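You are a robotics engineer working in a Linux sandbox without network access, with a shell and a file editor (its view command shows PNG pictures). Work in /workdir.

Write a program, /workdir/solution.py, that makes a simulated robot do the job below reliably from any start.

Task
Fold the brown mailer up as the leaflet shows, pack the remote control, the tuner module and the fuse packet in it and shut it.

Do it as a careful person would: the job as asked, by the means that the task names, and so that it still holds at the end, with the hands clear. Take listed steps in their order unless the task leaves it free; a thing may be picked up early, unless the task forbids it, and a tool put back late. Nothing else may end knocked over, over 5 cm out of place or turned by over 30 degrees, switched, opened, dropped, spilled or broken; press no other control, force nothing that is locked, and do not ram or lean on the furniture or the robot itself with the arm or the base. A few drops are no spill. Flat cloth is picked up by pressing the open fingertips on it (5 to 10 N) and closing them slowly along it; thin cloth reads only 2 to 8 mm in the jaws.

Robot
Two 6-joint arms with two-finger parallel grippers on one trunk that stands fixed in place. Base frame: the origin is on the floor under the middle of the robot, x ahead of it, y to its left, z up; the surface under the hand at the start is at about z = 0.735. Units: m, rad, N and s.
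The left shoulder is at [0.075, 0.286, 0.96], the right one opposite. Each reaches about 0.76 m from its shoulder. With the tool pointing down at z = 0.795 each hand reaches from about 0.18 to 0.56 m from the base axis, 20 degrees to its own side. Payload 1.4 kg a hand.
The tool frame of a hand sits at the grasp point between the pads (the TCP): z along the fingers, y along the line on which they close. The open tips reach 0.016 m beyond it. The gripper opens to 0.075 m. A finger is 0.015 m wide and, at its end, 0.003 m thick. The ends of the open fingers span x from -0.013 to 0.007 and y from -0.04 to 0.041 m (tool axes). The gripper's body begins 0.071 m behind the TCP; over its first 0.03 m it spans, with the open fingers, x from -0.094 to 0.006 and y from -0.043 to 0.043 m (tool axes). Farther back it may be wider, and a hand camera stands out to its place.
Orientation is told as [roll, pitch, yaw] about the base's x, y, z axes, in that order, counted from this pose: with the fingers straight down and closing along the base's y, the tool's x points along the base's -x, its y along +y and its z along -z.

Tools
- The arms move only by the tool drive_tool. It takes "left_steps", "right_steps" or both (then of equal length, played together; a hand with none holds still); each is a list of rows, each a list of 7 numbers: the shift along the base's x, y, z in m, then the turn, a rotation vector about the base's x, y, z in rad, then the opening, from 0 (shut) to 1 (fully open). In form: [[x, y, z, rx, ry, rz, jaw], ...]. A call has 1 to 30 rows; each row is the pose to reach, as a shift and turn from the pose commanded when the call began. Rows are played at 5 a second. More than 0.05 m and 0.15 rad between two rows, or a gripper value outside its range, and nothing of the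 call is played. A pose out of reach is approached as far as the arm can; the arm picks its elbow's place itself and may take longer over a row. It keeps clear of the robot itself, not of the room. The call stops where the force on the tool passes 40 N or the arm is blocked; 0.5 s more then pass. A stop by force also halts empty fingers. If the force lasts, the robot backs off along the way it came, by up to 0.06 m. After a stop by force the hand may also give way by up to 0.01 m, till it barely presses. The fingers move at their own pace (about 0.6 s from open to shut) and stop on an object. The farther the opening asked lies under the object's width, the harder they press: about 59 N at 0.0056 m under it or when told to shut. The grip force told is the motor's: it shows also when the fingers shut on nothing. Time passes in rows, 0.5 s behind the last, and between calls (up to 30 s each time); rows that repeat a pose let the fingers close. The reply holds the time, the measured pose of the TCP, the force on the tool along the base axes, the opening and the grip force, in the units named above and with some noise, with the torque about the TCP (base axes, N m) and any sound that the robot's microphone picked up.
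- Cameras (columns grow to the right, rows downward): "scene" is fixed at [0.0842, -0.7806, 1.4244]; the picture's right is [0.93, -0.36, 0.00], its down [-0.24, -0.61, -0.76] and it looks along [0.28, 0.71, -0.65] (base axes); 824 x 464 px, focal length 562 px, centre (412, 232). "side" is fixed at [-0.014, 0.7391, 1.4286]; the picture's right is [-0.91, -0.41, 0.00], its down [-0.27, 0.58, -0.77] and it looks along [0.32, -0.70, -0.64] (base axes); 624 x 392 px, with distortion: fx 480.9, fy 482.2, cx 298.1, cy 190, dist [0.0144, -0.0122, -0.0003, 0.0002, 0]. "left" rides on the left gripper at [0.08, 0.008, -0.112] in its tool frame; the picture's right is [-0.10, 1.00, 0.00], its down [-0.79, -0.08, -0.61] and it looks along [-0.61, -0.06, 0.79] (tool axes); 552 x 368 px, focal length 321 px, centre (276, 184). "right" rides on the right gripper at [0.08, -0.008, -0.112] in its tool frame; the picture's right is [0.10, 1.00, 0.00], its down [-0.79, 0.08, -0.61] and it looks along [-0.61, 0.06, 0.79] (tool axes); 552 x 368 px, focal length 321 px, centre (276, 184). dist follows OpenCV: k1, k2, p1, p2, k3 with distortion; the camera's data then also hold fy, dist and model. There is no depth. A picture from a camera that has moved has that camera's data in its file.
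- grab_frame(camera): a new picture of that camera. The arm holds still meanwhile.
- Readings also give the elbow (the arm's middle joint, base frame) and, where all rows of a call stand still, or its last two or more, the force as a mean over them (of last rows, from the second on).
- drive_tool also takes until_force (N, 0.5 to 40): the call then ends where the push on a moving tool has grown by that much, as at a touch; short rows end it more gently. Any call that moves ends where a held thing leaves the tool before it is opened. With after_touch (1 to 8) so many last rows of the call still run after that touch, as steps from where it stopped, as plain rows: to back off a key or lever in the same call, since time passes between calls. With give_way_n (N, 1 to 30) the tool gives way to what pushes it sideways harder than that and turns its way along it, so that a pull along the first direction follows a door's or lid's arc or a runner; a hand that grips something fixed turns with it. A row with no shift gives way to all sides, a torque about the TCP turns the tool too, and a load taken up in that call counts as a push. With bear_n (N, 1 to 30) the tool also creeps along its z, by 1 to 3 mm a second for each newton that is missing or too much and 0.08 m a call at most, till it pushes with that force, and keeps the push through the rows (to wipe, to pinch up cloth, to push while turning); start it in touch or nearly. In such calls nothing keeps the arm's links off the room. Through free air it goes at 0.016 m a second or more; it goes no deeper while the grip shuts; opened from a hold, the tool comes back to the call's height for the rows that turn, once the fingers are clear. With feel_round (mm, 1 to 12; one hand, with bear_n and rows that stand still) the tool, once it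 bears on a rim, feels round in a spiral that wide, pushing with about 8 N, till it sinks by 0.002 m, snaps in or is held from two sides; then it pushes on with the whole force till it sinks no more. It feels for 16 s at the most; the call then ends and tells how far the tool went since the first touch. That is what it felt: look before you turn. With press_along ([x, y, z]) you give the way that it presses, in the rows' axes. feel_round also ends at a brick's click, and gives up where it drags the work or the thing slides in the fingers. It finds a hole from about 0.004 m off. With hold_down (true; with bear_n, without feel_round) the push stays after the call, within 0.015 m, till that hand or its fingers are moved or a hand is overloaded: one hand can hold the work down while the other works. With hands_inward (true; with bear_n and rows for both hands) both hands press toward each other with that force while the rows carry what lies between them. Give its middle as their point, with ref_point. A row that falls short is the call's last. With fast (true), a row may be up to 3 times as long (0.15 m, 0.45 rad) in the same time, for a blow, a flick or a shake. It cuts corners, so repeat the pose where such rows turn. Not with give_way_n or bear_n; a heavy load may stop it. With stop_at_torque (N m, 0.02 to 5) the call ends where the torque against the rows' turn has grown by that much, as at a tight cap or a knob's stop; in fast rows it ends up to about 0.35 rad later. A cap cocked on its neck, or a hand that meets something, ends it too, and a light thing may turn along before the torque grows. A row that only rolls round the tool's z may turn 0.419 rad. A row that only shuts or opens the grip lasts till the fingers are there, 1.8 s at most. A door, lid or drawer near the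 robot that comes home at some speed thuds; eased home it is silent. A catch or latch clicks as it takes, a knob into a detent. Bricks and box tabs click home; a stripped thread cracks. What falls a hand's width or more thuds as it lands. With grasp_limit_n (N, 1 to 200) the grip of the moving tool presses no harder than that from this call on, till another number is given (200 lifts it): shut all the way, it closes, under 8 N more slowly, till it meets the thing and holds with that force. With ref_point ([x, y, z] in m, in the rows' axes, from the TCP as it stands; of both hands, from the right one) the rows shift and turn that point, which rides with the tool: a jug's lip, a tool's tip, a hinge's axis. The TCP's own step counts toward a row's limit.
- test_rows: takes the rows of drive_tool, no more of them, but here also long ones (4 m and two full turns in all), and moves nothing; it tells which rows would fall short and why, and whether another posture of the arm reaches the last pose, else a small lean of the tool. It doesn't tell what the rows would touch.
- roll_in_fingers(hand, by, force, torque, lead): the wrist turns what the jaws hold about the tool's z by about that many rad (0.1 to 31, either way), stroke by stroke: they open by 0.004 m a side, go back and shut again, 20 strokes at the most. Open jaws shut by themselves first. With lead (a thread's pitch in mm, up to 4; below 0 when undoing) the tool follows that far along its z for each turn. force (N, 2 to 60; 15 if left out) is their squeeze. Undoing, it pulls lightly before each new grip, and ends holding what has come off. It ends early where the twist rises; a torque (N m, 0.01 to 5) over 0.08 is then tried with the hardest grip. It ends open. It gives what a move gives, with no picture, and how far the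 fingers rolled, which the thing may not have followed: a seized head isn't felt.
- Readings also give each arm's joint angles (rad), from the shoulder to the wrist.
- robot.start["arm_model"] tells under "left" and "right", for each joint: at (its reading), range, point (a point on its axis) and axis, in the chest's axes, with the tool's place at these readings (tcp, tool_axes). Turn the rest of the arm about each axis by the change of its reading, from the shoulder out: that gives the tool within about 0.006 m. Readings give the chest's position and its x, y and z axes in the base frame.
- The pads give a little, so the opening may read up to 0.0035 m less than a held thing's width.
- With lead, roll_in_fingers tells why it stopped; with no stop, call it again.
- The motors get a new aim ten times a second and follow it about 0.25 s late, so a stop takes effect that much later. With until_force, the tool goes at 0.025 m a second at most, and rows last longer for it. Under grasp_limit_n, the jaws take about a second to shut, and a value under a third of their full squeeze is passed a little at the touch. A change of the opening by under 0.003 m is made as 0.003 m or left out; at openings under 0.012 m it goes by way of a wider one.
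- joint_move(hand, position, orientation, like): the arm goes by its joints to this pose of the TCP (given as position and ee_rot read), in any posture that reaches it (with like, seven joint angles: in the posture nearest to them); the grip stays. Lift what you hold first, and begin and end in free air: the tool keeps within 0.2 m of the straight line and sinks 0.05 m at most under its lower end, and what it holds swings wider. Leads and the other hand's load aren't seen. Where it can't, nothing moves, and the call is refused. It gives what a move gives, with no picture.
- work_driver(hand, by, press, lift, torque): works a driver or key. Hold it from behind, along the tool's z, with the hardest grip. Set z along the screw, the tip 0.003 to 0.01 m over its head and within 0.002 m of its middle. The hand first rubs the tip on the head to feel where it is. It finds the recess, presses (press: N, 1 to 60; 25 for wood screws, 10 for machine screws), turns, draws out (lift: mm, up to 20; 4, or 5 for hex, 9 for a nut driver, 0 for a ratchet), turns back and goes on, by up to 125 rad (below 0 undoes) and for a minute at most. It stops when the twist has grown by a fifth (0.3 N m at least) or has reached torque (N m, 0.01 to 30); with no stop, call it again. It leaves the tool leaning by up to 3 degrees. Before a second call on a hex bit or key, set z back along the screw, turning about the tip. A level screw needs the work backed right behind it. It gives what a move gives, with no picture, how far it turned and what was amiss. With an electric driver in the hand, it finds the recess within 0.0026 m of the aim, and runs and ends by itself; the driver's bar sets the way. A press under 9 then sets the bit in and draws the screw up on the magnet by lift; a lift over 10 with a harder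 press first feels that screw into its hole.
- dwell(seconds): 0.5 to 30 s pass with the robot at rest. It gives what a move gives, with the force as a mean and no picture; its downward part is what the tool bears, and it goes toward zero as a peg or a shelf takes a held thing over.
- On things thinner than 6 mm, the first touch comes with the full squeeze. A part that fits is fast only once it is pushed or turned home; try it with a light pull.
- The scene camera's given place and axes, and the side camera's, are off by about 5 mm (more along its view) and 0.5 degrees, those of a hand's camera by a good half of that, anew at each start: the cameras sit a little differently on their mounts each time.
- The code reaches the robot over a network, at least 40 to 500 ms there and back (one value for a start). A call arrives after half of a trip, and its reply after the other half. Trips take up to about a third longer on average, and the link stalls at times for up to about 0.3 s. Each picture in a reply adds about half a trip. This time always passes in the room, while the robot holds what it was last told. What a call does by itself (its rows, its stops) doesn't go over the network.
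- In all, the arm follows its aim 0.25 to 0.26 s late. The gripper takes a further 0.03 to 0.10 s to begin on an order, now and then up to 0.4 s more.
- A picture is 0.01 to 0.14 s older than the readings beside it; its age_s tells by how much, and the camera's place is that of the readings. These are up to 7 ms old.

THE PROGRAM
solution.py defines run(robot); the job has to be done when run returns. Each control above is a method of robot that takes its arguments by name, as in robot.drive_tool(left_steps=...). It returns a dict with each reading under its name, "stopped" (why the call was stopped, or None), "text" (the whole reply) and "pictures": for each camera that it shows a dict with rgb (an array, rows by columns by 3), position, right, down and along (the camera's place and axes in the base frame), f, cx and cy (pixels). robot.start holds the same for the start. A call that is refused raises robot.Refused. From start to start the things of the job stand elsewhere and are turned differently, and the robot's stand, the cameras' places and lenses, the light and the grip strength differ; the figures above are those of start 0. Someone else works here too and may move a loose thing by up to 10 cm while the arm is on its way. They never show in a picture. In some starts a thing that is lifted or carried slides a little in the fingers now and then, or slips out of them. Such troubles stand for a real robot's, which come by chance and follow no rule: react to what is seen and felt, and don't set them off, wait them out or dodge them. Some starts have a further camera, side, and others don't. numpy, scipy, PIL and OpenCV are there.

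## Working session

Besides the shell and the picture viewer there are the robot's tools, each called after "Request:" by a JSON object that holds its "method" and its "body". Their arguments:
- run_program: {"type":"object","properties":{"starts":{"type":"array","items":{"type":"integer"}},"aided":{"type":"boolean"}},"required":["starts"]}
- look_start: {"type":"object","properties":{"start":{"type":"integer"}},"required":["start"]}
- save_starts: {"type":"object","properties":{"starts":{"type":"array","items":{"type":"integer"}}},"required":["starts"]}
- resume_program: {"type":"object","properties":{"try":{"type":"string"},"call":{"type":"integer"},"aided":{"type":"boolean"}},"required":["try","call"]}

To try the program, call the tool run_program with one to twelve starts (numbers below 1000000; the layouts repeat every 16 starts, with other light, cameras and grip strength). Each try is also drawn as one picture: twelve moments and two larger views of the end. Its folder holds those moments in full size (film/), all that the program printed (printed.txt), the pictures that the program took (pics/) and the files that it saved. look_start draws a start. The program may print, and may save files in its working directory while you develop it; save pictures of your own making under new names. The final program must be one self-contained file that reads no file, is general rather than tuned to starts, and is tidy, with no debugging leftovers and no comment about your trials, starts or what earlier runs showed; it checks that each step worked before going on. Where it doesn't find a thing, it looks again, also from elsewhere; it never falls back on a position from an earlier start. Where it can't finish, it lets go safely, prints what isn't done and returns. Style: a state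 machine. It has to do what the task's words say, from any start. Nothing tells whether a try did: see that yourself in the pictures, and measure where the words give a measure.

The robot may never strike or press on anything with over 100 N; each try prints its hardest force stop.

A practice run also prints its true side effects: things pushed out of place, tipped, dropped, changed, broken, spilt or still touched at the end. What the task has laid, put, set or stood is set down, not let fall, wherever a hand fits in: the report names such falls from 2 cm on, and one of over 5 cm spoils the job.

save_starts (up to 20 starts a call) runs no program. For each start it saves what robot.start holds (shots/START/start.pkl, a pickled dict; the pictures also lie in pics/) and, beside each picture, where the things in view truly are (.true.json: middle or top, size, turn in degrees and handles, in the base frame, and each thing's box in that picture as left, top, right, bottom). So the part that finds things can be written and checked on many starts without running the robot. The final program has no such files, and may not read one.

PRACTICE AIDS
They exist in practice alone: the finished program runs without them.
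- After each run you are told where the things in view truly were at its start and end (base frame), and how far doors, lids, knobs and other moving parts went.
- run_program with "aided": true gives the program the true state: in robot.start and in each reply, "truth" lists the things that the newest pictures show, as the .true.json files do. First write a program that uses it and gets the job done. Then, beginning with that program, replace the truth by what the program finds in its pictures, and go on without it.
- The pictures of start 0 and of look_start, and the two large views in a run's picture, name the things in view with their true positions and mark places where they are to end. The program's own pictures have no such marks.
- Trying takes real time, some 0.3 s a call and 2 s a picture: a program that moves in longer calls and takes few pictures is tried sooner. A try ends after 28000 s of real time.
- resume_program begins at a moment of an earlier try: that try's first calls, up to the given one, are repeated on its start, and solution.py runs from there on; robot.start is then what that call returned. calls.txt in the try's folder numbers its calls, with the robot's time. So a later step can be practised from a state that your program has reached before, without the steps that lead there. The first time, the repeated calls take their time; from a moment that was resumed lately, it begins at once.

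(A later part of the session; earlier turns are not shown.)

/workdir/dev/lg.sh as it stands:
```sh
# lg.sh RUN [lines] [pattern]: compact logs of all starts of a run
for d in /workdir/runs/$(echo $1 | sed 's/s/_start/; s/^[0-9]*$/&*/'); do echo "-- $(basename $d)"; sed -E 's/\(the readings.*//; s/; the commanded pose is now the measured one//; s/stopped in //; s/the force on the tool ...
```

Request:
{"method": "run_program", "body": {"starts": [312,322,330,331,332,333,334,335,336,337,338,339], "aided": true}}

```text
start 312: the program ran to its end; ended at 538 s after 310 calls; force stops 0; side effects: none; picture: runs/046_start312/film.png
truly, at the start (base frame, m): brown mailer middle [0.36, 0.005, 0.747], turned -90.0 degrees; remote control middle [0.419, 0.387, 0.754], turned -159.0 degrees; brown mailer inside top [0.364, 0.005, 0.749], turned -90.0 degrees; tuner module middle [0.575, -0.282, 0.754], turned 179.0 degrees; fuse packet middle [0.358, -0.346, 0.754], turned -142.0 degrees; brown mailer right front ear middle [0.271, -0.116, 0.747], turned to -0.0 degrees (shut 90.0, open 0.0); brown mailer left front ear middle [0.269, 0.124, 0.747], turned to -0.0 degrees (shut 90.0, open 0.0); brown mailer right wall top middle [0.362, -0.168, 0.747], turned to -0.0 degrees (shut 90.0, open 0.0); brown mailer right outer wall middle [0.361, -0.129, 0.747], turned to 0.0 degrees (shut 90.0, open 0.0); brown mailer front wall middle [0.269, 0.004, 0.747], turned to 0.0 degrees (shut 90.0, open 0.0); brown mailer right inner wall middle [0.362, -0.206, 0.747], turned to -0.0 degrees (shut 90.0, open 0.0); brown mailer left outer wall middle [0.359, 0.139, 0.747], turned to 0.0 degrees (shut 90.0, open 0.0); brown mailer left wall top middle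 [0.359, 0.178, 0.747], turned to -0.0 degrees (shut 90.0, open 0.0); brown mailer right back ear middle [0.452, -0.115, 0.747], turned to 0.0 degrees (shut 90.0, open 0.0); brown mailer left inner wall middle [0.359, 0.216, 0.747], turned to -0.0 degrees (shut 90.0, open 0.0); brown mailer left back ear middle [0.45, 0.125, 0.747], turned to 0.0 degrees (shut 90.0, open 0.0)
truly, at the end (base frame, m): brown mailer middle [0.409, -0.003, 0.747], turned -87.0 degrees; remote control middle [0.414, -0.002, 0.757], turned -178.0 degrees; brown mailer inside top [0.413, -0.003, 0.749], turned -87.0 degrees; tuner module middle [0.626, -0.28, 0.754], turned 179.0 degrees; fuse packet middle [0.358, -0.346, 0.754], turned -142.0 degrees; brown mailer left lid wing middle [0.461, 0.113, 0.873], turned to -0.3 degrees (shut 90.0, open 0.0); brown mailer left wall top middle [0.404, 0.092, 0.818], turned to 90.8 degrees (shut 90.0, open 0.0); brown mailer left outer wall middle [0.403, 0.095, 0.783], turned to 89.6 degrees (shut 90.0, open 0.0); brown mailer right lid wing middle [0.473, -0.113, 0.873], turned to 0.2 degrees (shut 90.0, open 0.0); brown mailer left inner wall middle [0.404, 0.088, 0.783], turned to 88.6 degrees (shut 90.0, open 0.0); brown mailer right back ear middle [0.446, -0.096, 0.782], turned to 89.5 degrees (shut 90.0, open 0.0); brown mailer right outer wall middle [0.414, -0.102, 0.783], turned to 89.6 degrees (shut 90.0, open 0.0); brown mailer right wall top middle [0.414, -0.098, 0.819], turned to 89.3 degrees (shut 90.0, open 0.0); brown mailer right inner wall middle [0.414, -0.094, 0.784], turned to 90.1 degrees (shut 90.0, open 0.0); brown mailer tuck flap middle [0.468, 0.0, 0.96], turned to 0.0 degrees (shut 90.0, open 0.0); mailer leaflet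 middle [0.826, -0.082, 0.868], turned -93.0 degrees
truly, parts that move: brown mailer right front ear turns from 90 (shut) to 0 (open) degrees: -0 at the start, -1.8 to 172 on the way, 89.5 at the end; brown mailer left front ear turns from 90 (shut) to 0 (open) degrees: -0 at the start, -1.8 to 172 on the way, 89.5 at the end; brown mailer right wall top turns from 90 (shut) to 0 (open) degrees: -0 at the start, -0 to 89.4 on the way, 89.3 at the end; brown mailer right outer wall turns from 90 (shut) to 0 (open) degrees: 0 at the start, 0 to 90.4 on the way, 89.6 at the end; brown mailer front wall turns from 90 (shut) to 0 (open) degrees: 0 at the start, 0 to 135.6 on the way, 89.1 at the end; brown mailer right inner wall turns from 90 (shut) to 0 (open) degrees: -0 at the start, -0 to 124.1 on the way, 90.1 at the end; brown mailer left outer wall turns from 90 (shut) to 0 (open) degrees: 0 at the start, 0 to 90.4 on the way, 89.6 at the end; brown mailer left wall top turns from 90 (shut) to 0 (open) degrees: -0 at the start, -0 to 91.1 on the way, 90.8 at the end

start 322: the program ran to its end; ended at 765 s after 415 calls; force stops 0; side effects: none; picture: runs/046_start322/film.png
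truly, at the start (base frame, m): brown mailer middle [0.41, -0.087, 0.747], turned -89.0 degrees; remote control middle [0.469, 0.34, 0.754], turned -163.0 degrees; brown mailer inside top [0.414, -0.087, 0.749], turned -89.0 degrees; tuner module middle [0.599, -0.318, 0.754], turned 122.0 degrees; fuse packet middle [0.389, -0.507, 0.754], turned 56.0 degrees; brown mailer right front ear middle [0.321, -0.208, 0.747], turned to -0.0 degrees (shut 90.0, open 0.0); brown mailer left front ear middle [0.318, 0.032, 0.747], turned to -0.0 degrees (shut 90.0, open 0.0); brown mailer right wall top middle [0.412, -0.26, 0.747], turned to -0.0 degrees (shut 90.0, open 0.0); brown mailer right inner wall middle [0.413, -0.298, 0.747], turned to -0.0 degrees (shut 90.0, open 0.0); brown mailer right outer wall middle [0.412, -0.221, 0.747], turned to 0.0 degrees (shut 90.0, open 0.0); brown mailer front wall middle [0.318, -0.088, 0.747], turned to 0.0 degrees (shut 90.0, open 0.0); brown mailer left outer wall middle [0.409, 0.047, 0.747], turned to 0.0 degrees (shut 90.0, open 0.0); brown mailer left wall top middle [0.408, 0.086, 0.747], turned to -0.0 degrees (shut 90.0, open 0.0); brown mailer left inner wall middle [0.408, 0.124, 0.747], turned to -0.0 degrees (shut 90.0, open 0.0); brown mailer right back ear middle [0.502, -0.206, 0.747], turned to 0.0 degrees (shut 90.0, open 0.0); brown mailer left back ear middle [0.499, 0.034, 0.747], turned to 0.0 degrees (shut 90.0, open 0.0)
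truly, at the end (base frame, m): brown mailer middle [0.398, -0.031, 0.747], turned -90.0 degrees; brown mailer right wall top middle [0.398, -0.126, 0.819], turned to 89.5 degrees (shut 90.0, open 0.0); brown mailer left wall top middle [0.398, 0.064, 0.819], turned to 87.8 degrees (shut 90.0, open 0.0); brown mailer right outer wall middle [0.398, -0.13, 0.783], turned to 89.6 degrees (shut 90.0, open 0.0); brown mailer left outer wall middle [0.398, 0.067, 0.783], turned to 89.6 degrees (shut 90.0, open 0.0); brown mailer right inner wall middle [0.398, -0.122, 0.784], turned to 89.9 degrees (shut 90.0, open 0.0); brown mailer left inner wall middle [0.398, 0.06, 0.784], turned to 91.6 degrees (shut 90.0, open 0.0); brown mailer left lid wing middle [0.4, 0.055, 0.79], turned to 92.7 degrees (shut 90.0, open 0.0); brown mailer lid middle [0.398, -0.031, 0.816], turned to 91.3 degrees (shut 90.0, open 0.0); brown mailer front wall middle [0.341, -0.031, 0.783], turned to 89.3 degrees (shut 90.0, open 0.0); brown mailer back wall middle [0.454, -0.031, 0.783], turned to 91.1 degrees (shut 90.0, open 0.0); black work board middle [0.49, -0.086, 0.74], turned -89.0 degrees
truly, parts that move: brown mailer right front ear turns from 90 (shut) to 0 (open) degrees: -0 at the start, -1.4 to 172 on the way, 89.5 at the end; brown mailer left front ear turns from 90 (shut) to 0 (open) degrees: -0 at the start, -1.4 to 172 on the way, 89.5 at the end; brown mailer right wall top turns from 90 (shut) to 0 (open) degrees: -0 at the start, -0 to 91.7 on the way, 89.5 at the end; brown mailer right inner wall turns from 90 (shut) to 0 (open) degrees: -0 at the start, -0 to 123.4 on the way, 89.9 at the end; brown mailer right outer wall turns from 90 (shut) to 0 (open) degrees: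 0 at the start, -0.1 to 90.4 on the way, 89.6 at the end; brown mailer front wall turns from 90 (shut) to 0 (open) degrees: 0 at the start, 0 to 134.4 on the way, 89.3 at the end; brown mailer left outer wall turns from 90 (shut) to 0 (open) degrees: 0 at the start, -0.1 to 90.3 on the way, 89.6 at the end; brown mailer left wall top turns from 90 (shut) to 0 (open) degrees: -0 at the start, -0.1 to 89.8 on the way, 87.8 at the end

start 330: the program ran to its end; ended at 912 s after 520 calls; force stops 6, the hardest at 48 N; side effects: none; picture: runs/046_start330/film.png
truly, at the start (base frame, m): brown mailer middle [0.461, -0.034, 0.747], turned -90.0 degrees; remote control middle [0.477, 0.343, 0.754], turned 27.0 degrees; brown mailer inside top [0.465, -0.034, 0.749], turned -90.0 degrees; tuner module middle [0.625, -0.382, 0.754], turned 97.0 degrees; fuse packet middle [0.419, -0.42, 0.754], turned -88.0 degrees; brown mailer left front ear middle [0.37, 0.086, 0.747], turned to -0.0 degrees (shut 90.0, open 0.0); brown mailer left outer wall middle [0.461, 0.1, 0.747], turned to 0.0 degrees (shut 90.0, open 0.0); brown mailer left wall top middle [0.461, 0.139, 0.747], turned to -0.0 degrees (shut 90.0, open 0.0); brown mailer front wall middle [0.369, -0.034, 0.747], turned to 0.0 degrees (shut 90.0, open 0.0); brown mailer left inner wall middle [0.461, 0.177, 0.747], turned to -0.0 degrees (shut 90.0, open 0.0); brown mailer left back ear middle [0.551, 0.086, 0.747], turned to 0.0 degrees (shut 90.0, open 0.0); brown mailer right front ear middle [0.37, -0.154, 0.747], turned to -0.0 degrees (shut 90.0, open 0.0); black work board middle [0.541, -0.034, 0.74], turned -90.0 degrees; brown mailer back wall middle [0.553, -0.034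, 0.747], turned to -0.0 degrees (shut 90.0, open 0.0); brown mailer right outer wall middle [0.461, -0.168, 0.747], turned to 0.0 degrees (shut 90.0, open 0.0); brown mailer left lid wing middle [0.643, 0.079, 0.747], turned to 0.0 degrees (shut 90.0, open 0.0)
truly, at the end (base frame, m): brown mailer middle [0.389, -0.016, 0.747], turned -91.0 degrees; brown mailer right wall top middle [0.387, -0.111, 0.819], turned to 89.1 degrees (shut 90.0, open 0.0); brown mailer left wall top middle [0.391, 0.079, 0.819], turned to 87.8 degrees (shut 90.0, open 0.0); brown mailer right outer wall middle [0.387, -0.114, 0.783], turned to 89.6 degrees (shut 90.0, open 0.0); brown mailer left outer wall middle [0.392, 0.083, 0.783], turned to 89.6 degrees (shut 90.0, open 0.0); brown mailer right inner wall middle [0.387, -0.107, 0.784], turned to 90.3 degrees (shut 90.0, open 0.0); brown mailer right lid wing middle [0.389, -0.101, 0.79], turned to 93.1 degrees (shut 90.0, open 0.0); brown mailer left inner wall middle [0.391, 0.076, 0.784], turned to 91.6 degrees (shut 90.0, open 0.0); brown mailer left lid wing middle [0.393, 0.07, 0.79], turned to 93.3 degrees (shut 90.0, open 0.0); brown mailer lid middle [0.389, -0.016, 0.816], turned to 91.3 degrees (shut 90.0, open 0.0); brown mailer front wall middle [0.332, -0.014, 0.783], turned to 89.3 degrees (shut 90.0, open 0.0); brown mailer back wall middle [0.445, -0.017, 0.783], turned to 91.1 degrees (shut 90.0, open 0.0); black work board middle [0.541, -0.034, 0.74], turned -90.0 degrees
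truly, parts that move: brown mailer left front ear turns from 90 (shut) to 0 (open) degrees: -0 at the start, -2.4 to 172 on the way, 89.5 at the end; brown mailer left outer wall turns from 90 (shut) to 0 (open) degrees: 0 at the start, -0.1 to 90.4 on the way, 89.6 at the end; brown mailer left wall top turns from 90 (shut) to 0 (open) degrees: -0 at the start, -25.4 to 90.2 on the way, 87.8 at the end; brown mailer front wall turns from 90 (shut) to 0 (open) degrees: 0 at the start, 0 to 135.9 on the way, 89.3 at the end; brown mailer left inner wall turns from 90 (shut) to 0 (open) degrees: -0 at the start, -0 to 137 on the way, 91.6 at the end; brown mailer left back ear turns from 90 (shut) to 0 (open) degrees: 0 at the start, 0 to 172 on the way, 89.5 at the end; brown mailer right front ear turns from 90 (shut) to 0 (open) degrees: -0 at the start, -2.4 to 172 on the way, 89.5 at the end; brown mailer back wall turns from 90 (shut) to 0 (open) degrees: -0 at the start, -0.2 to 91.1 on the way, 91.1 at the end

start 331: the program ran to its end; ended at 735 s after 361 calls; force stops 0; side effects: none; picture: runs/046_start331/film.png
truly, at the start (base frame, m): brown mailer middle [0.361, -0.005, 0.747], turned -89.0 degrees; remote control middle [0.348, 0.371, 0.754], turned 121.0 degrees; brown mailer inside top [0.365, -0.004, 0.749], turned -89.0 degrees; tuner module middle [0.524, -0.369, 0.754], turned 142.0 degrees; fuse packet middle [0.392, -0.407, 0.754], turned 145.0 degrees; brown mailer right inner wall middle [0.363, -0.216, 0.747], turned to -0.0 degrees (shut 90.0, open 0.0); brown mailer right wall top middle [0.362, -0.177, 0.747], turned to -0.0 degrees (shut 90.0, open 0.0); brown mailer front wall middle [0.269, -0.005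, 0.747], turned to 0.0 degrees (shut 90.0, open 0.0); brown mailer right outer wall middle [0.362, -0.138, 0.747], turned to 0.0 degrees (shut 90.0, open 0.0); brown mailer left front ear middle [0.269, 0.115, 0.747], turned to -0.0 degrees (shut 90.0, open 0.0); brown mailer right front ear middle [0.271, -0.125, 0.747], turned to -0.0 degrees (shut 90.0, open 0.0); brown mailer left outer wall middle [0.359, 0.129, 0.747], turned to 0.0 degrees (shut 90.0, open 0.0); brown mailer right back ear middle [0.452, -0.124, 0.747], turned to 0.0 degrees (shut 90.0, open 0.0); brown mailer left wall top middle [0.359, 0.168, 0.747], turned to -0.0 degrees (shut 90.0, open 0.0); black work board middle [0.441, -0.004, 0.74], turned -89.0 degrees; brown mailer back wall middle [0.453, -0.004, 0.747], turned to -0.0 degrees (shut 90.0, open 0.0)
truly, at the end (base frame, m): brown mailer middle [0.406, 0.004, 0.747], turned -89.0 degrees; brown mailer right wall top middle [0.407, -0.092, 0.819], turned to 89.6 degrees (shut 90.0, open 0.0); brown mailer left wall top middle [0.404, 0.099, 0.819], turned to 88.7 degrees (shut 90.0, open 0.0); brown mailer right outer wall middle [0.407, -0.095, 0.783], turned to 89.6 degrees (shut 90.0, open 0.0); brown mailer left outer wall middle [0.404, 0.102, 0.783], turned to 89.6 degrees (shut 90.0, open 0.0); brown mailer right inner wall middle [0.407, -0.088, 0.784], turned to 89.8 degrees (shut 90.0, open 0.0); brown mailer right lid wing middle [0.409, -0.082, 0.79], turned to 93.3 degrees (shut 90.0, open 0.0); brown mailer left inner wall middle [0.404, 0.095, 0.784], turned to 90.7 degrees (shut 90.0, open 0.0); brown mailer left lid wing middle [0.406, 0.089, 0.79], turned to 94.2 degrees (shut 90.0, open 0.0); brown mailer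 lid middle [0.406, 0.004, 0.816], turned to 91.3 degrees (shut 90.0, open 0.0); brown mailer front wall middle [0.349, 0.002, 0.783], turned to 89.3 degrees (shut 90.0, open 0.0); brown mailer back wall middle [0.461, 0.005, 0.783], turned to 91.1 degrees (shut 90.0, open 0.0); black work board middle [0.441, -0.004, 0.74], turned -89.0 degrees
truly, parts that move: brown mailer right inner wall turns from 90 (shut) to 0 (open) degrees: -0 at the start, -0 to 124.8 on the way, 89.8 at the end; brown mailer right wall top turns from 90 (shut) to 0 (open) degrees: -0 at the start, -0 to 91.7 on the way, 89.6 at the end; brown mailer front wall turns from 90 (shut) to 0 (open) degrees: 0 at the start, 0 to 136.5 on the way, 89.3 at the end; brown mailer right outer wall turns from 90 (shut) to 0 (open) degrees: 0 at the start, 0 to 90.4 on the way, 89.6 at the end; brown mailer left front ear turns from 90 (shut) to 0 (open) degrees: -0 at the start, -3.2 to 172 on the way, 89.5 at the end; brown mailer right front ear turns from 90 (shut) to 0 (open) degrees: -0 at the start, -3.2 to 172 on the way, 89.5 at the end; brown mailer left outer wall turns from 90 (shut) to 0 (open) degrees: 0 at the start, -0.1 to 90.4 on the way, 89.6 at the end; brown mailer right back ear turns from 90 (shut) to 0 (open) degrees: 0 at the start, 0 to 172 on the way, 89.5 at the end

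start 332: the program ran to its end; ended at 614 s after 368 calls; force stops 1, the hardest at 40 N; side effects: none; picture: runs/046_start332/film.png
truly, at the start (base frame, m): brown mailer middle [0.367, -0.02, 0.747], turned -90.0 degrees; remote control middle [0.41, 0.402, 0.754], turned 123.0 degrees; brown mailer inside top [0.371, -0.02, 0.749], turned -90.0 degrees; tuner module middle [0.517, -0.24, 0.754], turned 100.0 degrees; fuse packet middle [0.377, -0.439, 0.754], turned -29.0 degrees; brown mailer right inner wall middle [0.367, -0.231, 0.747], turned to -0.0 degrees (shut 90.0, open 0.0); brown mailer left front ear middle [0.276, 0.1, 0.747], turned to -0.0 degrees (shut 90.0, open 0.0); brown mailer right wall top middle [0.367, -0.193, 0.747], turned to -0.0 degrees (shut 90.0, open 0.0); brown mailer left outer wall middle [0.367, 0.114, 0.747], turned to 0.0 degrees (shut 90.0, open 0.0); brown mailer left wall top middle [0.367, 0.153, 0.747], turned to -0.0 degrees (shut 90.0, open 0.0); brown mailer right outer wall middle [0.367, -0.154, 0.747], turned to 0.0 degrees (shut 90.0, open 0.0); brown mailer left inner wall middle [0.367, 0.191, 0.747], turned to -0.0 degrees (shut 90.0, open 0.0); brown mailer right front ear middle [0.276, -0.14, 0.747], turned to -0.0 degrees (shut 90.0, open 0.0); brown mailer front wall middle [0.275, -0.02, 0.747], turned to 0.0 degrees (shut 90.0, open 0.0); brown mailer left back ear middle [0.458, 0.1, 0.747], turned to 0.0 degrees (shut 90.0, open 0.0); brown mailer right back ear middle [0.458, -0.14, 0.747], turned to 0.0 degrees (shut 90.0, open 0.0)
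truly, at the end (base frame, m): brown mailer middle [0.393, -0.021, 0.747], turned -90.0 degrees; brown mailer right wall top middle [0.393, -0.117, 0.819], turned to 89.2 degrees (shut 90.0, open 0.0); brown mailer left wall top middle [0.393, 0.074, 0.819], turned to 88.6 degrees (shut 90.0, open 0.0); brown mailer right outer wall middle [0.393, -0.12, 0.783], turned to 89.6 degrees (shut 90.0, open 0.0); brown mailer left outer wall middle [0.393, 0.077, 0.783], turned to 89.6 degrees (shut 90.0, open 0.0); brown mailer right inner wall middle [0.393, -0.113, 0.784], turned to 90.2 degrees (shut 90.0, open 0.0); brown mailer left inner wall middle [0.393, 0.07, 0.784], turned to 90.8 degrees (shut 90.0, open 0.0); brown mailer left lid wing middle [0.395, 0.064, 0.79], turned to 93.7 degrees (shut 90.0, open 0.0); brown mailer lid middle [0.393, -0.021, 0.816], turned to 91.3 degrees (shut 90.0, open 0.0); brown mailer front wall middle [0.336, -0.021, 0.783], turned to 89.3 degrees (shut 90.0, open 0.0); brown mailer back wall middle [0.449, -0.021, 0.783], turned to 91.1 degrees (shut 90.0, open 0.0); black work board middle [0.447, -0.02, 0.74], turned -90.0 degrees
truly, parts that move: brown mailer right inner wall turns from 90 (shut) to 0 (open) degrees: -0 at the start, -0 to 124.4 on the way, 90.2 at the end; brown mailer left front ear turns from 90 (shut) to 0 (open) degrees: -0 at the start, -2.3 to 172 on the way, 89.5 at the end; brown mailer right wall top turns from 90 (shut) to 0 (open) degrees: -0 at the start, -0 to 90.9 on the way, 89.2 at the end; brown mailer left outer wall turns from 90 (shut) to 0 (open) degrees: 0 at the start, 0 to 90.4 on the way, 89.6 at the end; brown mailer left wall top turns from 90 (shut) to 0 (open) degrees: -0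 at the start, -0 to 89.5 on the way, 88.6 at the end; brown mailer right outer wall turns from 90 (shut) to 0 (open) degrees: 0 at the start, 0 to 90.4 on the way, 89.6 at the end; brown mailer left inner wall turns from 90 (shut) to 0 (open) degrees: -0 at the start, -0 to 124 on the way, 90.8 at the end; brown mailer right front ear turns from 90 (shut) to 0 (open) degrees: -0 at the start, -2.3 to 172 on the way, 89.5 at the end

start 333: the program ran to its end; ended at 686 s after 381 calls; force stops 0; side effects: none; picture: runs/046_start333/film.png
truly, at the start (base frame, m): brown mailer middle [0.361, -0.002, 0.747], turned -91.0 degrees; remote control middle [0.435, 0.416, 0.754], turned -142.0 degrees; brown mailer inside top [0.365, -0.002, 0.749], turned -91.0 degrees; tuner module middle [0.471, -0.368, 0.754], turned 106.0 degrees; fuse packet middle [0.304, -0.357, 0.754], turned 150.0 degrees; brown mailer right wall top middle [0.359, -0.175, 0.747], turned to -0.0 degrees (shut 90.0, open 0.0); brown mailer right inner wall middle [0.359, -0.214, 0.747], turned to -0.0 degrees (shut 90.0, open 0.0); brown mailer right outer wall middle [0.359, -0.136, 0.747], turned to 0.0 degrees (shut 90.0, open 0.0); brown mailer right front ear middle [0.269, -0.122, 0.747], turned to -0.0 degrees (shut 90.0, open 0.0); brown mailer right back ear middle [0.45, -0.124, 0.747], turned to 0.0 degrees (shut 90.0, open 0.0); brown mailer left front ear middle [0.272, 0.119, 0.747], turned to -0.0 degrees (shut 90.0, open 0.0); brown mailer front wall middle [0.269, -0.001, 0.747], turned to 0.0 degrees (shut 90.0, open 0.0); brown mailer left outer wall middle [0.362, 0.132, 0.747], turned to 0.0 degrees (shut 90.0, open 0.0); brown mailer left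 wall top middle [0.363, 0.17, 0.747], turned to -0.0 degrees (shut 90.0, open 0.0); brown mailer right lid wing middle [0.542, -0.118, 0.747], turned to 0.0 degrees (shut 90.0, open 0.0); brown mailer back wall middle [0.453, -0.003, 0.747], turned to -0.0 degrees (shut 90.0, open 0.0)
truly, at the end (base frame, m): brown mailer middle [0.394, 0.007, 0.747], turned -89.0 degrees; brown mailer right wall top middle [0.396, -0.088, 0.819], turned to 89.6 degrees (shut 90.0, open 0.0); brown mailer left wall top middle [0.391, 0.103, 0.819], turned to 88.3 degrees (shut 90.0, open 0.0); brown mailer right outer wall middle [0.396, -0.091, 0.783], turned to 89.6 degrees (shut 90.0, open 0.0); brown mailer right inner wall middle [0.396, -0.084, 0.784], turned to 89.8 degrees (shut 90.0, open 0.0); brown mailer right lid wing middle [0.397, -0.078, 0.79], turned to 93.3 degrees (shut 90.0, open 0.0); brown mailer left outer wall middle [0.391, 0.106, 0.783], turned to 89.6 degrees (shut 90.0, open 0.0); brown mailer left inner wall middle [0.391, 0.099, 0.784], turned to 91.1 degrees (shut 90.0, open 0.0); brown mailer lid middle [0.394, 0.007, 0.816], turned to 91.3 degrees (shut 90.0, open 0.0); brown mailer front wall middle [0.337, 0.006, 0.783], turned to 89.3 degrees (shut 90.0, open 0.0); brown mailer back wall middle [0.449, 0.009, 0.783], turned to 91.1 degrees (shut 90.0, open 0.0); black work board middle [0.441, -0.003, 0.74], turned -91.0 degrees
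truly, parts that move: brown mailer right wall top turns from 90 (shut) to 0 (open) degrees: -0 at the start, -0 to 91.2 on the way, 89.6 at the end; brown mailer right inner wall turns from 90 (shut) to 0 (open) degrees: -0 at the start, -0 to 124.7 on the way, 89.8 at the end; brown mailer right outer wall turns from 90 (shut) to 0 (open) degrees: 0 at the start, 0 to 90.4 on the way, 89.6 at the end; brown mailer right front ear turns from 90 (shut) to 0 (open) degrees: -0 at the start, -1.2 to 172 on the way, 89.5 at the end; brown mailer right back ear turns from 90 (shut) to 0 (open) degrees: 0 at the start, 0 to 170.7 on the way, 89.5 at the end; brown mailer left front ear turns from 90 (shut) to 0 (open) degrees: -0 at the start, -1.2 to 171.9 on the way, 89.5 at the end; brown mailer front wall turns from 90 (shut) to 0 (open) degrees: 0 at the start, 0 to 134.6 on the way, 89.3 at the end; brown mailer left outer wall turns from 90 (shut) to 0 (open) degrees: 0 at the start, 0 to 90.4 on the way, 89.6 at the end

start 334: the program ran to its end; ended at 716 s after 394 calls; force stops 0; side effects: none; picture: runs/046_start334/film.png
truly, at the start (base frame, m): brown mailer middle [0.367, -0.07, 0.747], turned -90.0 degrees; remote control middle [0.37, 0.34, 0.754], turned 83.0 degrees; brown mailer inside top [0.371, -0.07, 0.749], turned -90.0 degrees; tuner module middle [0.579, -0.333, 0.754], turned -142.0 degrees; fuse packet middle [0.45, -0.409, 0.754], turned -147.0 degrees; brown mailer right outer wall middle [0.367, -0.204, 0.747], turned to 0.0 degrees (shut 90.0, open 0.0); brown mailer right wall top middle [0.367, -0.243, 0.747], turned to -0.0 degrees (shut 90.0, open 0.0); brown mailer right front ear middle [0.276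, -0.19, 0.747], turned to -0.0 degrees (shut 90.0, open 0.0); brown mailer right inner wall middle [0.367, -0.281, 0.747], turned to -0.0 degrees (shut 90.0, open 0.0); brown mailer left front ear middle [0.276, 0.05, 0.747], turned to -0.0 degrees (shut 90.0, open 0.0); brown mailer right back ear middle [0.458, -0.19, 0.747], turned to 0.0 degrees (shut 90.0, open 0.0); brown mailer left outer wall middle [0.367, 0.064, 0.747], turned to 0.0 degrees (shut 90.0, open 0.0); brown mailer front wall middle [0.275, -0.07, 0.747], turned to 0.0 degrees (shut 90.0, open 0.0); brown mailer left wall top middle [0.367, 0.103, 0.747], turned to -0.0 degrees (shut 90.0, open 0.0); brown mailer left inner wall middle [0.367, 0.141, 0.747], turned to -0.0 degrees (shut 90.0, open 0.0); brown mailer back wall middle [0.459, -0.07, 0.747], turned to -0.0 degrees (shut 90.0, open 0.0)
truly, at the end (base frame, m): brown mailer right wall top middle [0.402, -0.125, 0.819], turned to 89.2 degrees (shut 90.0, open 0.0); brown mailer left wall top middle [0.399, 0.066, 0.819], turned to 88.4 degrees (shut 90.0, open 0.0); brown mailer right outer wall middle [0.402, -0.128, 0.783], turned to 89.6 degrees (shut 90.0, open 0.0); brown mailer left outer wall middle [0.399, 0.069, 0.783], turned to 89.6 degrees (shut 90.0, open 0.0); brown mailer right inner wall middle [0.402, -0.121, 0.784], turned to 90.2 degrees (shut 90.0, open 0.0); brown mailer left inner wall middle [0.399, 0.062, 0.784], turned to 91.0 degrees (shut 90.0, open 0.0); brown mailer left lid wing middle [0.401, 0.056, 0.79], turned to 93.3 degrees (shut 90.0, open 0.0); brown mailer lid middle [0.401, -0.03, 0.816], turned to 91.3 degrees (shut 90.0, open 0.0); brown mailer front wall middle [0.343, -0.03, 0.783],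 turned to 89.3 degrees (shut 90.0, open 0.0); black work board middle [0.447, -0.07, 0.74], turned -90.0 degrees; brown mailer back wall middle [0.456, -0.029, 0.783], turned to 91.1 degrees (shut 90.0, open 0.0)
truly, parts that move: brown mailer right outer wall turns from 90 (shut) to 0 (open) degrees: 0 at the start, -0.3 to 90.4 on the way, 89.6 at the end; brown mailer right wall top turns from 90 (shut) to 0 (open) degrees: -0 at the start, -0 to 91.2 on the way, 89.2 at the end; brown mailer right front ear turns from 90 (shut) to 0 (open) degrees: -0 at the start, -1.1 to 172 on the way, 89.5 at the end; brown mailer right inner wall turns from 90 (shut) to 0 (open) degrees: -0 at the start, -0 to 124.2 on the way, 90.2 at the end; brown mailer left front ear turns from 90 (shut) to 0 (open) degrees: -0 at the start, -1.1 to 171.3 on the way, 89.5 at the end; brown mailer right back ear turns from 90 (shut) to 0 (open) degrees: 0 at the start, 0 to 172 on the way, 89.5 at the end; brown mailer left outer wall turns from 90 (shut) to 0 (open) degrees: 0 at the start, -0.1 to 90.4 on the way, 89.6 at the end; brown mailer front wall turns from 90 (shut) to 0 (open) degrees: 0 at the start, 0 to 134.8 on the way, 89.3 at the end

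start 335: the program ran to its end; ended at 692 s after 365 calls; force stops 0; side effects: none; picture: runs/046_start335/film.png
truly, at the start (base frame, m): brown mailer middle [0.412, 0.04, 0.747], turned -89.0 degrees; remote control middle [0.466, 0.417, 0.754], turned 109.0 degrees; brown mailer inside top [0.416, 0.04, 0.749], turned -89.0 degrees; tuner module middle [0.615, -0.301, 0.754], turned -157.0 degrees; fuse packet middle [0.444, -0.306, 0.754], turned -99.0 degrees; brown mailer left front ear middle [0.32, 0.159, 0.747], turned to -0.0 degrees (shut 90.0, open 0.0); brown mailer front wall middle [0.32, 0.039, 0.747], turned to 0.0 degrees (shut 90.0, open 0.0); brown mailer right front ear middle [0.322, -0.081, 0.747], turned to -0.0 degrees (shut 90.0, open 0.0); brown mailer left outer wall middle [0.41, 0.174, 0.747], turned to 0.0 degrees (shut 90.0, open 0.0); brown mailer left wall top middle [0.41, 0.213, 0.747], turned to -0.0 degrees (shut 90.0, open 0.0); brown mailer right outer wall middle [0.413, -0.094, 0.747], turned to 0.0 degrees (shut 90.0, open 0.0); brown mailer right wall top middle [0.413, -0.133, 0.747], turned to -0.0 degrees (shut 90.0, open 0.0); brown mailer right inner wall middle [0.414, -0.171, 0.747], turned to -0.0 degrees (shut 90.0, open 0.0); brown mailer left inner wall middle [0.409, 0.251, 0.747], turned to -0.0 degrees (shut 90.0, open 0.0); brown mailer left back ear middle [0.501, 0.161, 0.747], turned to 0.0 degrees (shut 90.0, open 0.0); black work board middle [0.492, 0.041, 0.74], turned -89.0 degrees
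truly, at the end (base frame, m): brown mailer middle [0.412, 0.003, 0.747], turned -92.0 degrees; brown mailer left wall top middle [0.415, 0.099, 0.819], turned to 89.3 degrees (shut 90.0, open 0.0); brown mailer right wall top middle [0.41, -0.092, 0.819], turned to 88.7 degrees (shut 90.0, open 0.0); brown mailer left outer wall middle [0.415, 0.102, 0.783], turned to 89.6 degrees (shut 90.0, open 0.0); brown mailer right outer wall middle [0.41, -0.095, 0.783], turned to 89.6 degrees (shut 90.0, open 0.0); brown mailer left lid wing middle [0.416, 0.089, 0.79], turned to 92.4 degrees (shut 90.0, open 0.0); brown mailer left inner wall middle [0.415, 0.095, 0.784], turned to 90.1 degrees (shut 90.0, open 0.0); brown mailer right inner wall middle [0.41, -0.088, 0.784], turned to 90.8 degrees (shut 90.0, open 0.0); brown mailer right lid wing middle [0.412, -0.082, 0.79], turned to 93.6 degrees (shut 90.0, open 0.0); brown mailer lid middle [0.413, 0.003, 0.816], turned to 91.3 degrees (shut 90.0, open 0.0); brown mailer front wall middle [0.355, 0.005, 0.783], turned to 89.3 degrees (shut 90.0, open 0.0); brown mailer back wall middle [0.468, 0.002, 0.783], turned to 91.1 degrees (shut 90.0, open 0.0); black work board middle [0.492, 0.04, 0.74], turned -89.0 degrees
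truly, parts that move: brown mailer left front ear turns from 90 (shut) to 0 (open) degrees: -0 at the start, -1.5 to 172 on the way, 89.5 at the end; brown mailer front wall turns from 90 (shut) to 0 (open) degrees: 0 at the start, 0 to 135.2 on the way, 89.3 at the end; brown mailer right front ear turns from 90 (shut) to 0 (open) degrees: -0 at the start, -1.5 to 172 on the way, 89.5 at the end; brown mailer left outer wall turns from 90 (shut) to 0 (open) degrees: 0 at the start, 0 to 90.4 on the way, 89.6 at the end; brown mailer left wall top turns from 90 (shut) to 0 (open) degrees: -0 at the start, -0 to 90.9 on the way, 89.3 at the end; brown mailer right outer wall turns from 90 (shut) to 0 (open) degrees: 0 at the start, -0.1 to 90.4 on the way, 89.6 at the end; brown mailer right wall top turns from 90 (shut) to 0 (open) degrees: -0 at the start, -0.1 to 90.2 on the way, 88.7 at the end; brown mailer right inner wall turns from 90 (shut) to 0 (open) degrees: -0 at the start, -0 to 123.4 on the way, 90.8 at the end

start 336: the program ran to its end; ended at 538 s after 318 calls; force stops 0; side effects: fuse packet was let fall 2 cm into its place; picture: runs/046_start336/film.png
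truly, at the start (base frame, m): brown mailer middle [0.317, -0.02, 0.747], turned -90.0 degrees; remote control middle [0.418, 0.393, 0.754], turned 67.0 degrees; brown mailer inside top [0.321, -0.02, 0.749], turned -90.0 degrees; tuner module middle [0.506, -0.393, 0.754], turned 96.0 degrees; fuse packet middle [0.272, -0.408, 0.754], turned -114.0 degrees; brown mailer right wall top middle [0.317, -0.193, 0.747], turned to -0.0 degrees (shut 90.0, open 0.0); brown mailer right inner wall middle [0.317, -0.231, 0.747], turned to -0.0 degrees (shut 90.0, open 0.0); brown mailer right outer wall middle [0.317, -0.154, 0.747], turned to 0.0 degrees (shut 90.0, open 0.0); brown mailer front wall middle [0.225, -0.02, 0.747], turned to 0.0 degrees (shut 90.0, open 0.0); brown mailer left front ear middle [0.226, 0.1, 0.747], turned to -0.0 degrees (shut 90.0, open 0.0); brown mailer left outer wall middle [0.317, 0.114, 0.747], turned to 0.0 degrees (shut 90.0, open 0.0); brown mailer right back ear middle [0.408, -0.14, 0.747], turned to 0.0 degrees (shut 90.0, open 0.0); brown mailer left wall top middle [0.317, 0.153, 0.747], turned to -0.0 degrees (shut 90.0, open 0.0); brown mailer right front ear middle [0.226, -0.14, 0.747], turned to -0.0 degrees (shut 90.0, open 0.0); black work board middle [0.397, -0.02, 0.74], turned -90.0 degrees; brown mailer back wall middle [0.409, -0.02, 0.747], turned to -0.0 degrees (shut 90.0, open 0.0)
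truly, at the end (base frame, m): brown mailer middle [0.406, -0.002, 0.747], turned -91.0 degrees; remote control middle [0.415, 0.001, 0.757], turned -2.0 degrees; brown mailer inside top [0.41, -0.002, 0.749], turned -91.0 degrees; tuner module middle [0.584, -0.291, 0.769], turned 97.0 degrees; fuse packet middle [0.504, -0.323, 0.754], turned -165.0 degrees; brown mailer front wall middle [0.349, -0.001, 0.783], turned to 89.5 degrees (shut 90.0, open 0.0); brown mailer right lid wing middle [0.463, -0.117, 0.873], turned to -1.2 degrees (shut 90.0, open 0.0); brown mailer left wall top middle [0.408, 0.093, 0.819], turned to 90.2 degrees (shut 90.0, open 0.0); brown mailer right wall top middle [0.404, -0.097, 0.819], turned to 89.9 degrees (shut 90.0, open 0.0); brown mailer left inner wall middle [0.408, 0.089, 0.784], turned to 89.3 degrees (shut 90.0, open 0.0); brown mailer left outer wall middle [0.408, 0.096, 0.783], turned to 89.6 degrees (shut 90.0, open 0.0); brown mailer right outer wall middle [0.404, -0.101, 0.783], turned to 89.6 degrees (shut 90.0, open 0.0); black work board middle [0.397, -0.02, 0.74], turned -90.0 degrees; brown mailer right inner wall middle [0.404, -0.094, 0.784], turned to 89.5 degrees (shut 90.0, open 0.0); brown mailer right back ear middle [0.435, -0.098, 0.782], turned to 89.5 degrees (shut 90.0, open 0.0); brown mailer left back ear middle [0.44, 0.092, 0.782], turned to 89.5 degrees (shut 90.0, open 0.0)
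truly, parts that move: brown mailer right wall top turns from 90 (shut) to 0 (open) degrees: -0 at the start, -0 to 90.9 on the way, 89.9 at the end; brown mailer right inner wall turns from 90 (shut) to 0 (open) degrees: -0 at the start, -0 to 125.3 on the way, 89.5 at the end; brown mailer right outer wall turns from 90 (shut) to 0 (open) degrees: 0 at the start, 0 to 90.4 on the way, 89.6 at the end; brown mailer front wall turns from 90 (shut) to 0 (open) degrees: 0 at the start, 0 to 134.7 on the way, 89.5 at the end; brown mailer left front ear turns from 90 (shut) to 0 (open) degrees: -0 at the start, -1.1 to 171.8 on the way, 89.5 at the end; brown mailer left outer wall turns from 90 (shut) to 0 (open) degrees: 0 at the start, 0 to 90.4 on the way, 89.6 at the end; brown mailer right back ear turns from 90 (shut) to 0 (open) degrees: 0 at the start, 0 to 172 on the way, 89.5 at the end; brown mailer left wall top turns from 90 (shut) to 0 (open) degrees: -0 at the start, -0 to 90.2 on the way, 90.2 at the end

start 337: the program ran to its end; ended at 719 s after 399 calls; force stops 0; side effects: none; picture: runs/046_start337/film.png
truly, at the start (base frame, m): brown mailer middle [0.409, -0.105, 0.747], turned -90.0 degrees; remote control middle [0.395, 0.272, 0.754], turned 8.0 degrees; brown mailer inside top [0.413, -0.105, 0.749], turned -90.0 degrees; tuner module middle [0.574, -0.333, 0.754], turned -23.0 degrees; fuse packet middle [0.409, -0.456, 0.754], turned 109.0 degrees; brown mailer left front ear middle [0.319, 0.016, 0.747], turned to -0.0 degrees (shut 90.0, open 0.0); brown mailer right front ear middle [0.318, -0.224, 0.747], turned to -0.0 degrees (shut 90.0, open 0.0); brown mailer left outer wall middle [0.409,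 0.029, 0.747], turned to 0.0 degrees (shut 90.0, open 0.0); brown mailer left wall top middle [0.409, 0.068, 0.747], turned to -0.0 degrees (shut 90.0, open 0.0); brown mailer right outer wall middle [0.408, -0.239, 0.747], turned to 0.0 degrees (shut 90.0, open 0.0); brown mailer right wall top middle [0.408, -0.278, 0.747], turned to -0.0 degrees (shut 90.0, open 0.0); brown mailer left inner wall middle [0.41, 0.106, 0.747], turned to -0.0 degrees (shut 90.0, open 0.0); brown mailer front wall middle [0.317, -0.104, 0.747], turned to 0.0 degrees (shut 90.0, open 0.0); brown mailer right inner wall middle [0.408, -0.316, 0.747], turned to -0.0 degrees (shut 90.0, open 0.0); brown mailer right back ear middle [0.499, -0.225, 0.747], turned to 0.0 degrees (shut 90.0, open 0.0); brown mailer left back ear middle [0.5, 0.015, 0.747], turned to 0.0 degrees (shut 90.0, open 0.0)
truly, at the end (base frame, m): brown mailer middle [0.397, -0.034, 0.747], turned -90.0 degrees; remote control middle [0.403, -0.034, 0.757], turned 0.0 degrees; brown mailer inside top [0.401, -0.034, 0.749], turned -90.0 degrees; tuner module middle [0.579, -0.324, 0.769], turned 109.0 degrees; fuse packet middle [0.494, -0.352, 0.754], turned 42.0 degrees; brown mailer left lid wing middle [0.456, 0.079, 0.873], turned to -1.3 degrees (shut 90.0, open 0.0); brown mailer right lid wing middle [0.455, -0.147, 0.873], turned to -1.0 degrees (shut 90.0, open 0.0); brown mailer left wall top middle [0.397, 0.061, 0.819], turned to 89.0 degrees (shut 90.0, open 0.0); brown mailer right wall top middle [0.397, -0.129, 0.818], turned to 90.6 degrees (shut 90.0, open 0.0); brown mailer left outer wall middle [0.397, 0.065, 0.783], turned to 89.6 degrees (shut 90.0, open 0.0); brown mailer right outer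 wall middle [0.397, -0.132, 0.783], turned to 89.6 degrees (shut 90.0, open 0.0); brown mailer left inner wall middle [0.397, 0.057, 0.784], turned to 90.4 degrees (shut 90.0, open 0.0); brown mailer right inner wall middle [0.397, -0.125, 0.783], turned to 88.8 degrees (shut 90.0, open 0.0); brown mailer tuck flap middle [0.457, -0.034, 0.96], turned to -0.0 degrees (shut 90.0, open 0.0); brown mailer lid middle [0.455, -0.034, 0.873], turned to -0.5 degrees (shut 90.0, open 0.0); black work board middle [0.489, -0.105, 0.74], turned -90.0 degrees
truly, parts that move: brown mailer left front ear turns from 90 (shut) to 0 (open) degrees: -0 at the start, -1.8 to 172 on the way, 89.5 at the end; brown mailer right front ear turns from 90 (shut) to 0 (open) degrees: -0 at the start, -1.8 to 172 on the way, 89.5 at the end; brown mailer left outer wall turns from 90 (shut) to 0 (open) degrees: 0 at the start, -0.1 to 90.3 on the way, 89.6 at the end; brown mailer left wall top turns from 90 (shut) to 0 (open) degrees: -0 at the start, -0.1 to 90.9 on the way, 89 at the end; brown mailer right outer wall turns from 90 (shut) to 0 (open) degrees: 0 at the start, 0 to 90.4 on the way, 89.6 at the end; brown mailer right wall top turns from 90 (shut) to 0 (open) degrees: -0 at the start, -0.1 to 91.8 on the way, 90.6 at the end; brown mailer left inner wall turns from 90 (shut) to 0 (open) degrees: -0 at the start, -0 to 123.8 on the way, 90.4 at the end; brown mailer front wall turns from 90 (shut) to 0 (open) degrees: 0 at the start, 0 to 135.4 on the way, 89.1 at the end

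start 338: the program ran to its end; ended at 677 s after 398 calls; force stops 0; side effects: none; picture: runs/046_start338/film.png
truly, at the start (base frame, m): brown mailer middle [0.41, -0.087, 0.747], turned -89.0 degrees; remote control middle [0.469, 0.34, 0.754], turned -163.0 degrees; brown mailer inside top [0.414, -0.087, 0.749], turned -89.0 degrees; tuner module middle [0.599, -0.318, 0.754], turned 122.0 degrees; fuse packet middle [0.389, -0.507, 0.754], turned 56.0 degrees; brown mailer right front ear middle [0.321, -0.208, 0.747], turned to -0.0 degrees (shut 90.0, open 0.0); brown mailer left front ear middle [0.318, 0.032, 0.747], turned to -0.0 degrees (shut 90.0, open 0.0); brown mailer right wall top middle [0.412, -0.26, 0.747], turned to -0.0 degrees (shut 90.0, open 0.0); brown mailer right outer wall middle [0.412, -0.221, 0.747], turned to 0.0 degrees (shut 90.0, open 0.0); brown mailer right inner wall middle [0.413, -0.298, 0.747], turned to -0.0 degrees (shut 90.0, open 0.0); brown mailer front wall middle [0.318, -0.088, 0.747], turned to 0.0 degrees (shut 90.0, open 0.0); brown mailer left outer wall middle [0.409, 0.047, 0.747], turned to 0.0 degrees (shut 90.0, open 0.0); brown mailer left wall top middle [0.408, 0.086, 0.747], turned to -0.0 degrees (shut 90.0, open 0.0); brown mailer left inner wall middle [0.408, 0.124, 0.747], turned to -0.0 degrees (shut 90.0, open 0.0); brown mailer right back ear middle [0.502, -0.206, 0.747], turned to 0.0 degrees (shut 90.0, open 0.0); brown mailer left back ear middle [0.499, 0.034, 0.747], turned to 0.0 degrees (shut 90.0, open 0.0)
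truly, at the end (base frame, m): brown mailer middle [0.388, -0.016, 0.747], turned -88.0 degrees; brown mailer right wall top middle [0.392, -0.112, 0.819], turned to 89.9 degrees (shut 90.0, open 0.0); brown mailer left wall top middle [0.385, 0.079, 0.819], turned to 88.1 degrees (shut 90.0, open 0.0); brown mailer right outer wall middle [0.392, -0.115, 0.783], turned to 89.6 degrees (shut 90.0, open 0.0); brown mailer right inner wall middle [0.391, -0.108, 0.784], turned to 89.5 degrees (shut 90.0, open 0.0); brown mailer left outer wall middle [0.385, 0.082, 0.783], turned to 89.6 degrees (shut 90.0, open 0.0); brown mailer right lid wing middle [0.393, -0.101, 0.79], turned to 94.4 degrees (shut 90.0, open 0.0); brown mailer left inner wall middle [0.385, 0.075, 0.784], turned to 91.3 degrees (shut 90.0, open 0.0); brown mailer lid middle [0.388, -0.016, 0.816], turned to 91.3 degrees (shut 90.0, open 0.0); brown mailer front wall middle [0.331, -0.018, 0.783], turned to 89.3 degrees (shut 90.0, open 0.0); black work board middle [0.49, -0.086, 0.74], turned -89.0 degrees; brown mailer back wall middle [0.444, -0.014, 0.783], turned to 91.1 degrees (shut 90.0, open 0.0)
truly, parts that move: brown mailer right front ear turns from 90 (shut) to 0 (open) degrees: -0 at the start, -1.2 to 172 on the way, 89.5 at the end; brown mailer left front ear turns from 90 (shut) to 0 (open) degrees: -0 at the start, -1.2 to 172 on the way, 89.5 at the end; brown mailer right wall top turns from 90 (shut) to 0 (open) degrees: -0 at the start, -0 to 92 on the way, 89.9 at the end; brown mailer right outer wall turns from 90 (shut) to 0 (open) degrees: 0 at the start, 0 to 90.4 on the way, 89.6 at the end; brown mailer right inner wall turns from 90 (shut) to 0 (open) degrees: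 -0 at the start, -0 to 123.8 on the way, 89.5 at the end; brown mailer front wall turns from 90 (shut) to 0 (open) degrees: 0 at the start, 0 to 134.8 on the way, 89.3 at the end; brown mailer left outer wall turns from 90 (shut) to 0 (open) degrees: 0 at the start, -0.1 to 90.4 on the way, 89.6 at the end; brown mailer left wall top turns from 90 (shut) to 0 (open) degrees: -0 at the start, -0.1 to 90.1 on the way, 88.1 at the end

start 339: the program ran to its end; ended at 825 s after 419 calls; force stops 0; side effects: none; picture: runs/046_start339/film.png
truly, at the start (base frame, m): brown mailer middle [0.362, 0.1, 0.747], turned -90.0 degrees; remote control middle [0.403, 0.491, 0.754], turned 94.0 degrees; brown mailer inside top [0.366, 0.1, 0.749], turned -90.0 degrees; tuner module middle [0.561, -0.256, 0.754], turned 95.0 degrees; fuse packet middle [0.282, -0.236, 0.754], turned 47.0 degrees; brown mailer left outer wall middle [0.362, 0.234, 0.747], turned to 0.0 degrees (shut 90.0, open 0.0); brown mailer left front ear middle [0.271, 0.22, 0.747], turned to -0.0 degrees (shut 90.0, open 0.0); brown mailer left wall top middle [0.362, 0.273, 0.747], turned to -0.0 degrees (shut 90.0, open 0.0); brown mailer left inner wall middle [0.362, 0.311, 0.747], turned to -0.0 degrees (shut 90.0, open 0.0); brown mailer right front ear middle [0.271, -0.02, 0.747], turned to -0.0 degrees (shut 90.0, open 0.0); brown mailer left back ear middle [0.453, 0.22, 0.747], turned to 0.0 degrees (shut 90.0, open 0.0); brown mailer front wall middle [0.27, 0.1, 0.747], turned to 0.0 degrees (shut 90.0, open 0.0); brown mailer right wall top middle [0.362, -0.073, 0.747], turned to -0.0 degrees (shut 90.0, open 0.0); brown mailer right outer wall middle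 [0.362, -0.034, 0.747], turned to 0.0 degrees (shut 90.0, open 0.0); brown mailer right inner wall middle [0.362, -0.111, 0.747], turned to -0.0 degrees (shut 90.0, open 0.0); brown mailer back wall middle [0.454, 0.1, 0.747], turned to -0.0 degrees (shut 90.0, open 0.0)
truly, at the end (base frame, m): brown mailer middle [0.386, 0.031, 0.747], turned -92.0 degrees; brown mailer right wall top middle [0.383, -0.064, 0.819], turned to 88.4 degrees (shut 90.0, open 0.0); brown mailer left wall top middle [0.389, 0.126, 0.819], turned to 89.5 degrees (shut 90.0, open 0.0); brown mailer right outer wall middle [0.383, -0.068, 0.783], turned to 89.6 degrees (shut 90.0, open 0.0); brown mailer left outer wall middle [0.389, 0.129, 0.783], turned to 89.6 degrees (shut 90.0, open 0.0); brown mailer right inner wall middle [0.383, -0.061, 0.784], turned to 91.0 degrees (shut 90.0, open 0.0); brown mailer left lid wing middle [0.39, 0.117, 0.79], turned to 91.9 degrees (shut 90.0, open 0.0); brown mailer left inner wall middle [0.389, 0.122, 0.784], turned to 89.9 degrees (shut 90.0, open 0.0); brown mailer lid middle [0.386, 0.031, 0.816], turned to 91.3 degrees (shut 90.0, open 0.0); black work board middle [0.443, 0.1, 0.74], turned -90.0 degrees; brown mailer front wall middle [0.329, 0.032, 0.783], turned to 89.3 degrees (shut 90.0, open 0.0); brown mailer tuck flap middle [0.332, 0.032, 0.782], turned to 88.3 degrees (shut 90.0, open 0.0); brown mailer back wall middle [0.442, 0.029, 0.783], turned to 91.1 degrees (shut 90.0, open 0.0)
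truly, parts that move: brown mailer left outer wall turns from 90 (shut) to 0 (open) degrees: 0 at the start, -0.1 to 90.2 on the way, 89.6 at the end; brown mailer left front ear turns from 90 (shut) to 0 (open) degrees: -0 at the start, -3.6 to 172 on the way, 89.5 at the end; brown mailer left wall top turns from 90 (shut) to 0 (open) degrees: -0 at the start, -0 to 91.4 on the way, 89.5 at the end; brown mailer left inner wall turns from 90 (shut) to 0 (open) degrees: -0 at the start, -0 to 110.2 on the way, 89.9 at the end; brown mailer right front ear turns from 90 (shut) to 0 (open) degrees: -0 at the start, -3.6 to 172 on the way, 89.5 at the end; brown mailer left back ear turns from 90 (shut) to 0 (open) degrees: 0 at the start, 0 to 172 on the way, 89.5 at the end; brown mailer front wall turns from 90 (shut) to 0 (open) degrees: 0 at the start, 0 to 136.6 on the way, 89.3 at the end; brown mailer right wall top turns from 90 (shut) to 0 (open) degrees: -0 at the start, -0 to 91.1 on the way, 88.4 at the end
```

```bash
cd /workdir/dev; for s in 312 336 337; do sh lg.sh 046s$s 400 | sed -n '/find tune/,$p' | grep -v "0.56 None" | cut -c1-170 | head -24; echo; done
```

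```text
420 find tune 0.56 (-3,5)1 at(166,-275)
431 find tune 0.11 (-3,3)1 at(166,-277)
436 TROUBLE packing the three things: the tuner module is not squarely in the jaws ['pack', 'pick', 'check_held']
453 find tune 0.56 (-3,5)-0 at(216,-274)
464 find tune 0.11 (-4,1)-0 at(215,-278)
470 TROUBLE packing the three things: the tuner module is not squarely in the jaws ['pack', 'pick', 'check_held']
487 find tune 0.56 (-3,4)-0 at(216,-272)
498 find tune 0.11 (-4,0)-0 at(215,-276)
504 TROUBLE packing the three things: the tuner module is not squarely in the jaws ['pack', 'pick', 'check_held']
521 find tune 0.56 (-3,4)-0 at(216,-273)
533 find tune 0.11 (-4,0)-0 at(215,-277)
538 TROUBLE packing the three things: the tuner module is not squarely in the jaws ['pack', 'pick', 'check_held']
538 END pack

527 find tune 0.56 (-430,306)-90 at(-252,17)
535 !  left hand out of reach, approached as far as the arm can: row 9 (row 9: the arm would meet the robot's body; short by 0.023 m and 0.105 rad)
535 find tune 0.11 None
535 find tune 0.13 None
538 !  left hand out of reach, approached as far as the arm can: row 5 (row 5: the arm would meet the robot's body; short by 0.013 m and 0.0 rad)
538 TROUBLE packing the three things: row 1 steps farther than a row can; nothing moved ['pack', 'reach_for', 'withdraw']
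538 TROUBLE packing the three things: row 1 steps farther than a row can; nothing moved ['move', 'play', 'f']
538 TROUBLE packing the three things: row 1 steps farther than a row can; nothing moved ['move', 'play', 'f']
538 TROUBLE packing the three things: row 1 steps farther than a row can; nothing moved ['move', 'play', 'f']
538 END pack

641 TROUBLE packing the three things: the right hand does not reach [ 0.357 -0.54   0.936] ['pack', 'reach_for', 'search']
666 TROUBLE packing the three things: the right hand does not reach [ 0.356 -0.54   0.936] ['pack', 'reach_for', 'search']
691 TROUBLE packing the three things: the right hand does not reach [ 0.356 -0.54   0.936] ['pack', 'reach_for', 'search']
718 TROUBLE packing the three things: the right hand does not reach [ 0.356 -0.54   0.936] ['pack', 'reach_for', 'search']
718 END pack
```

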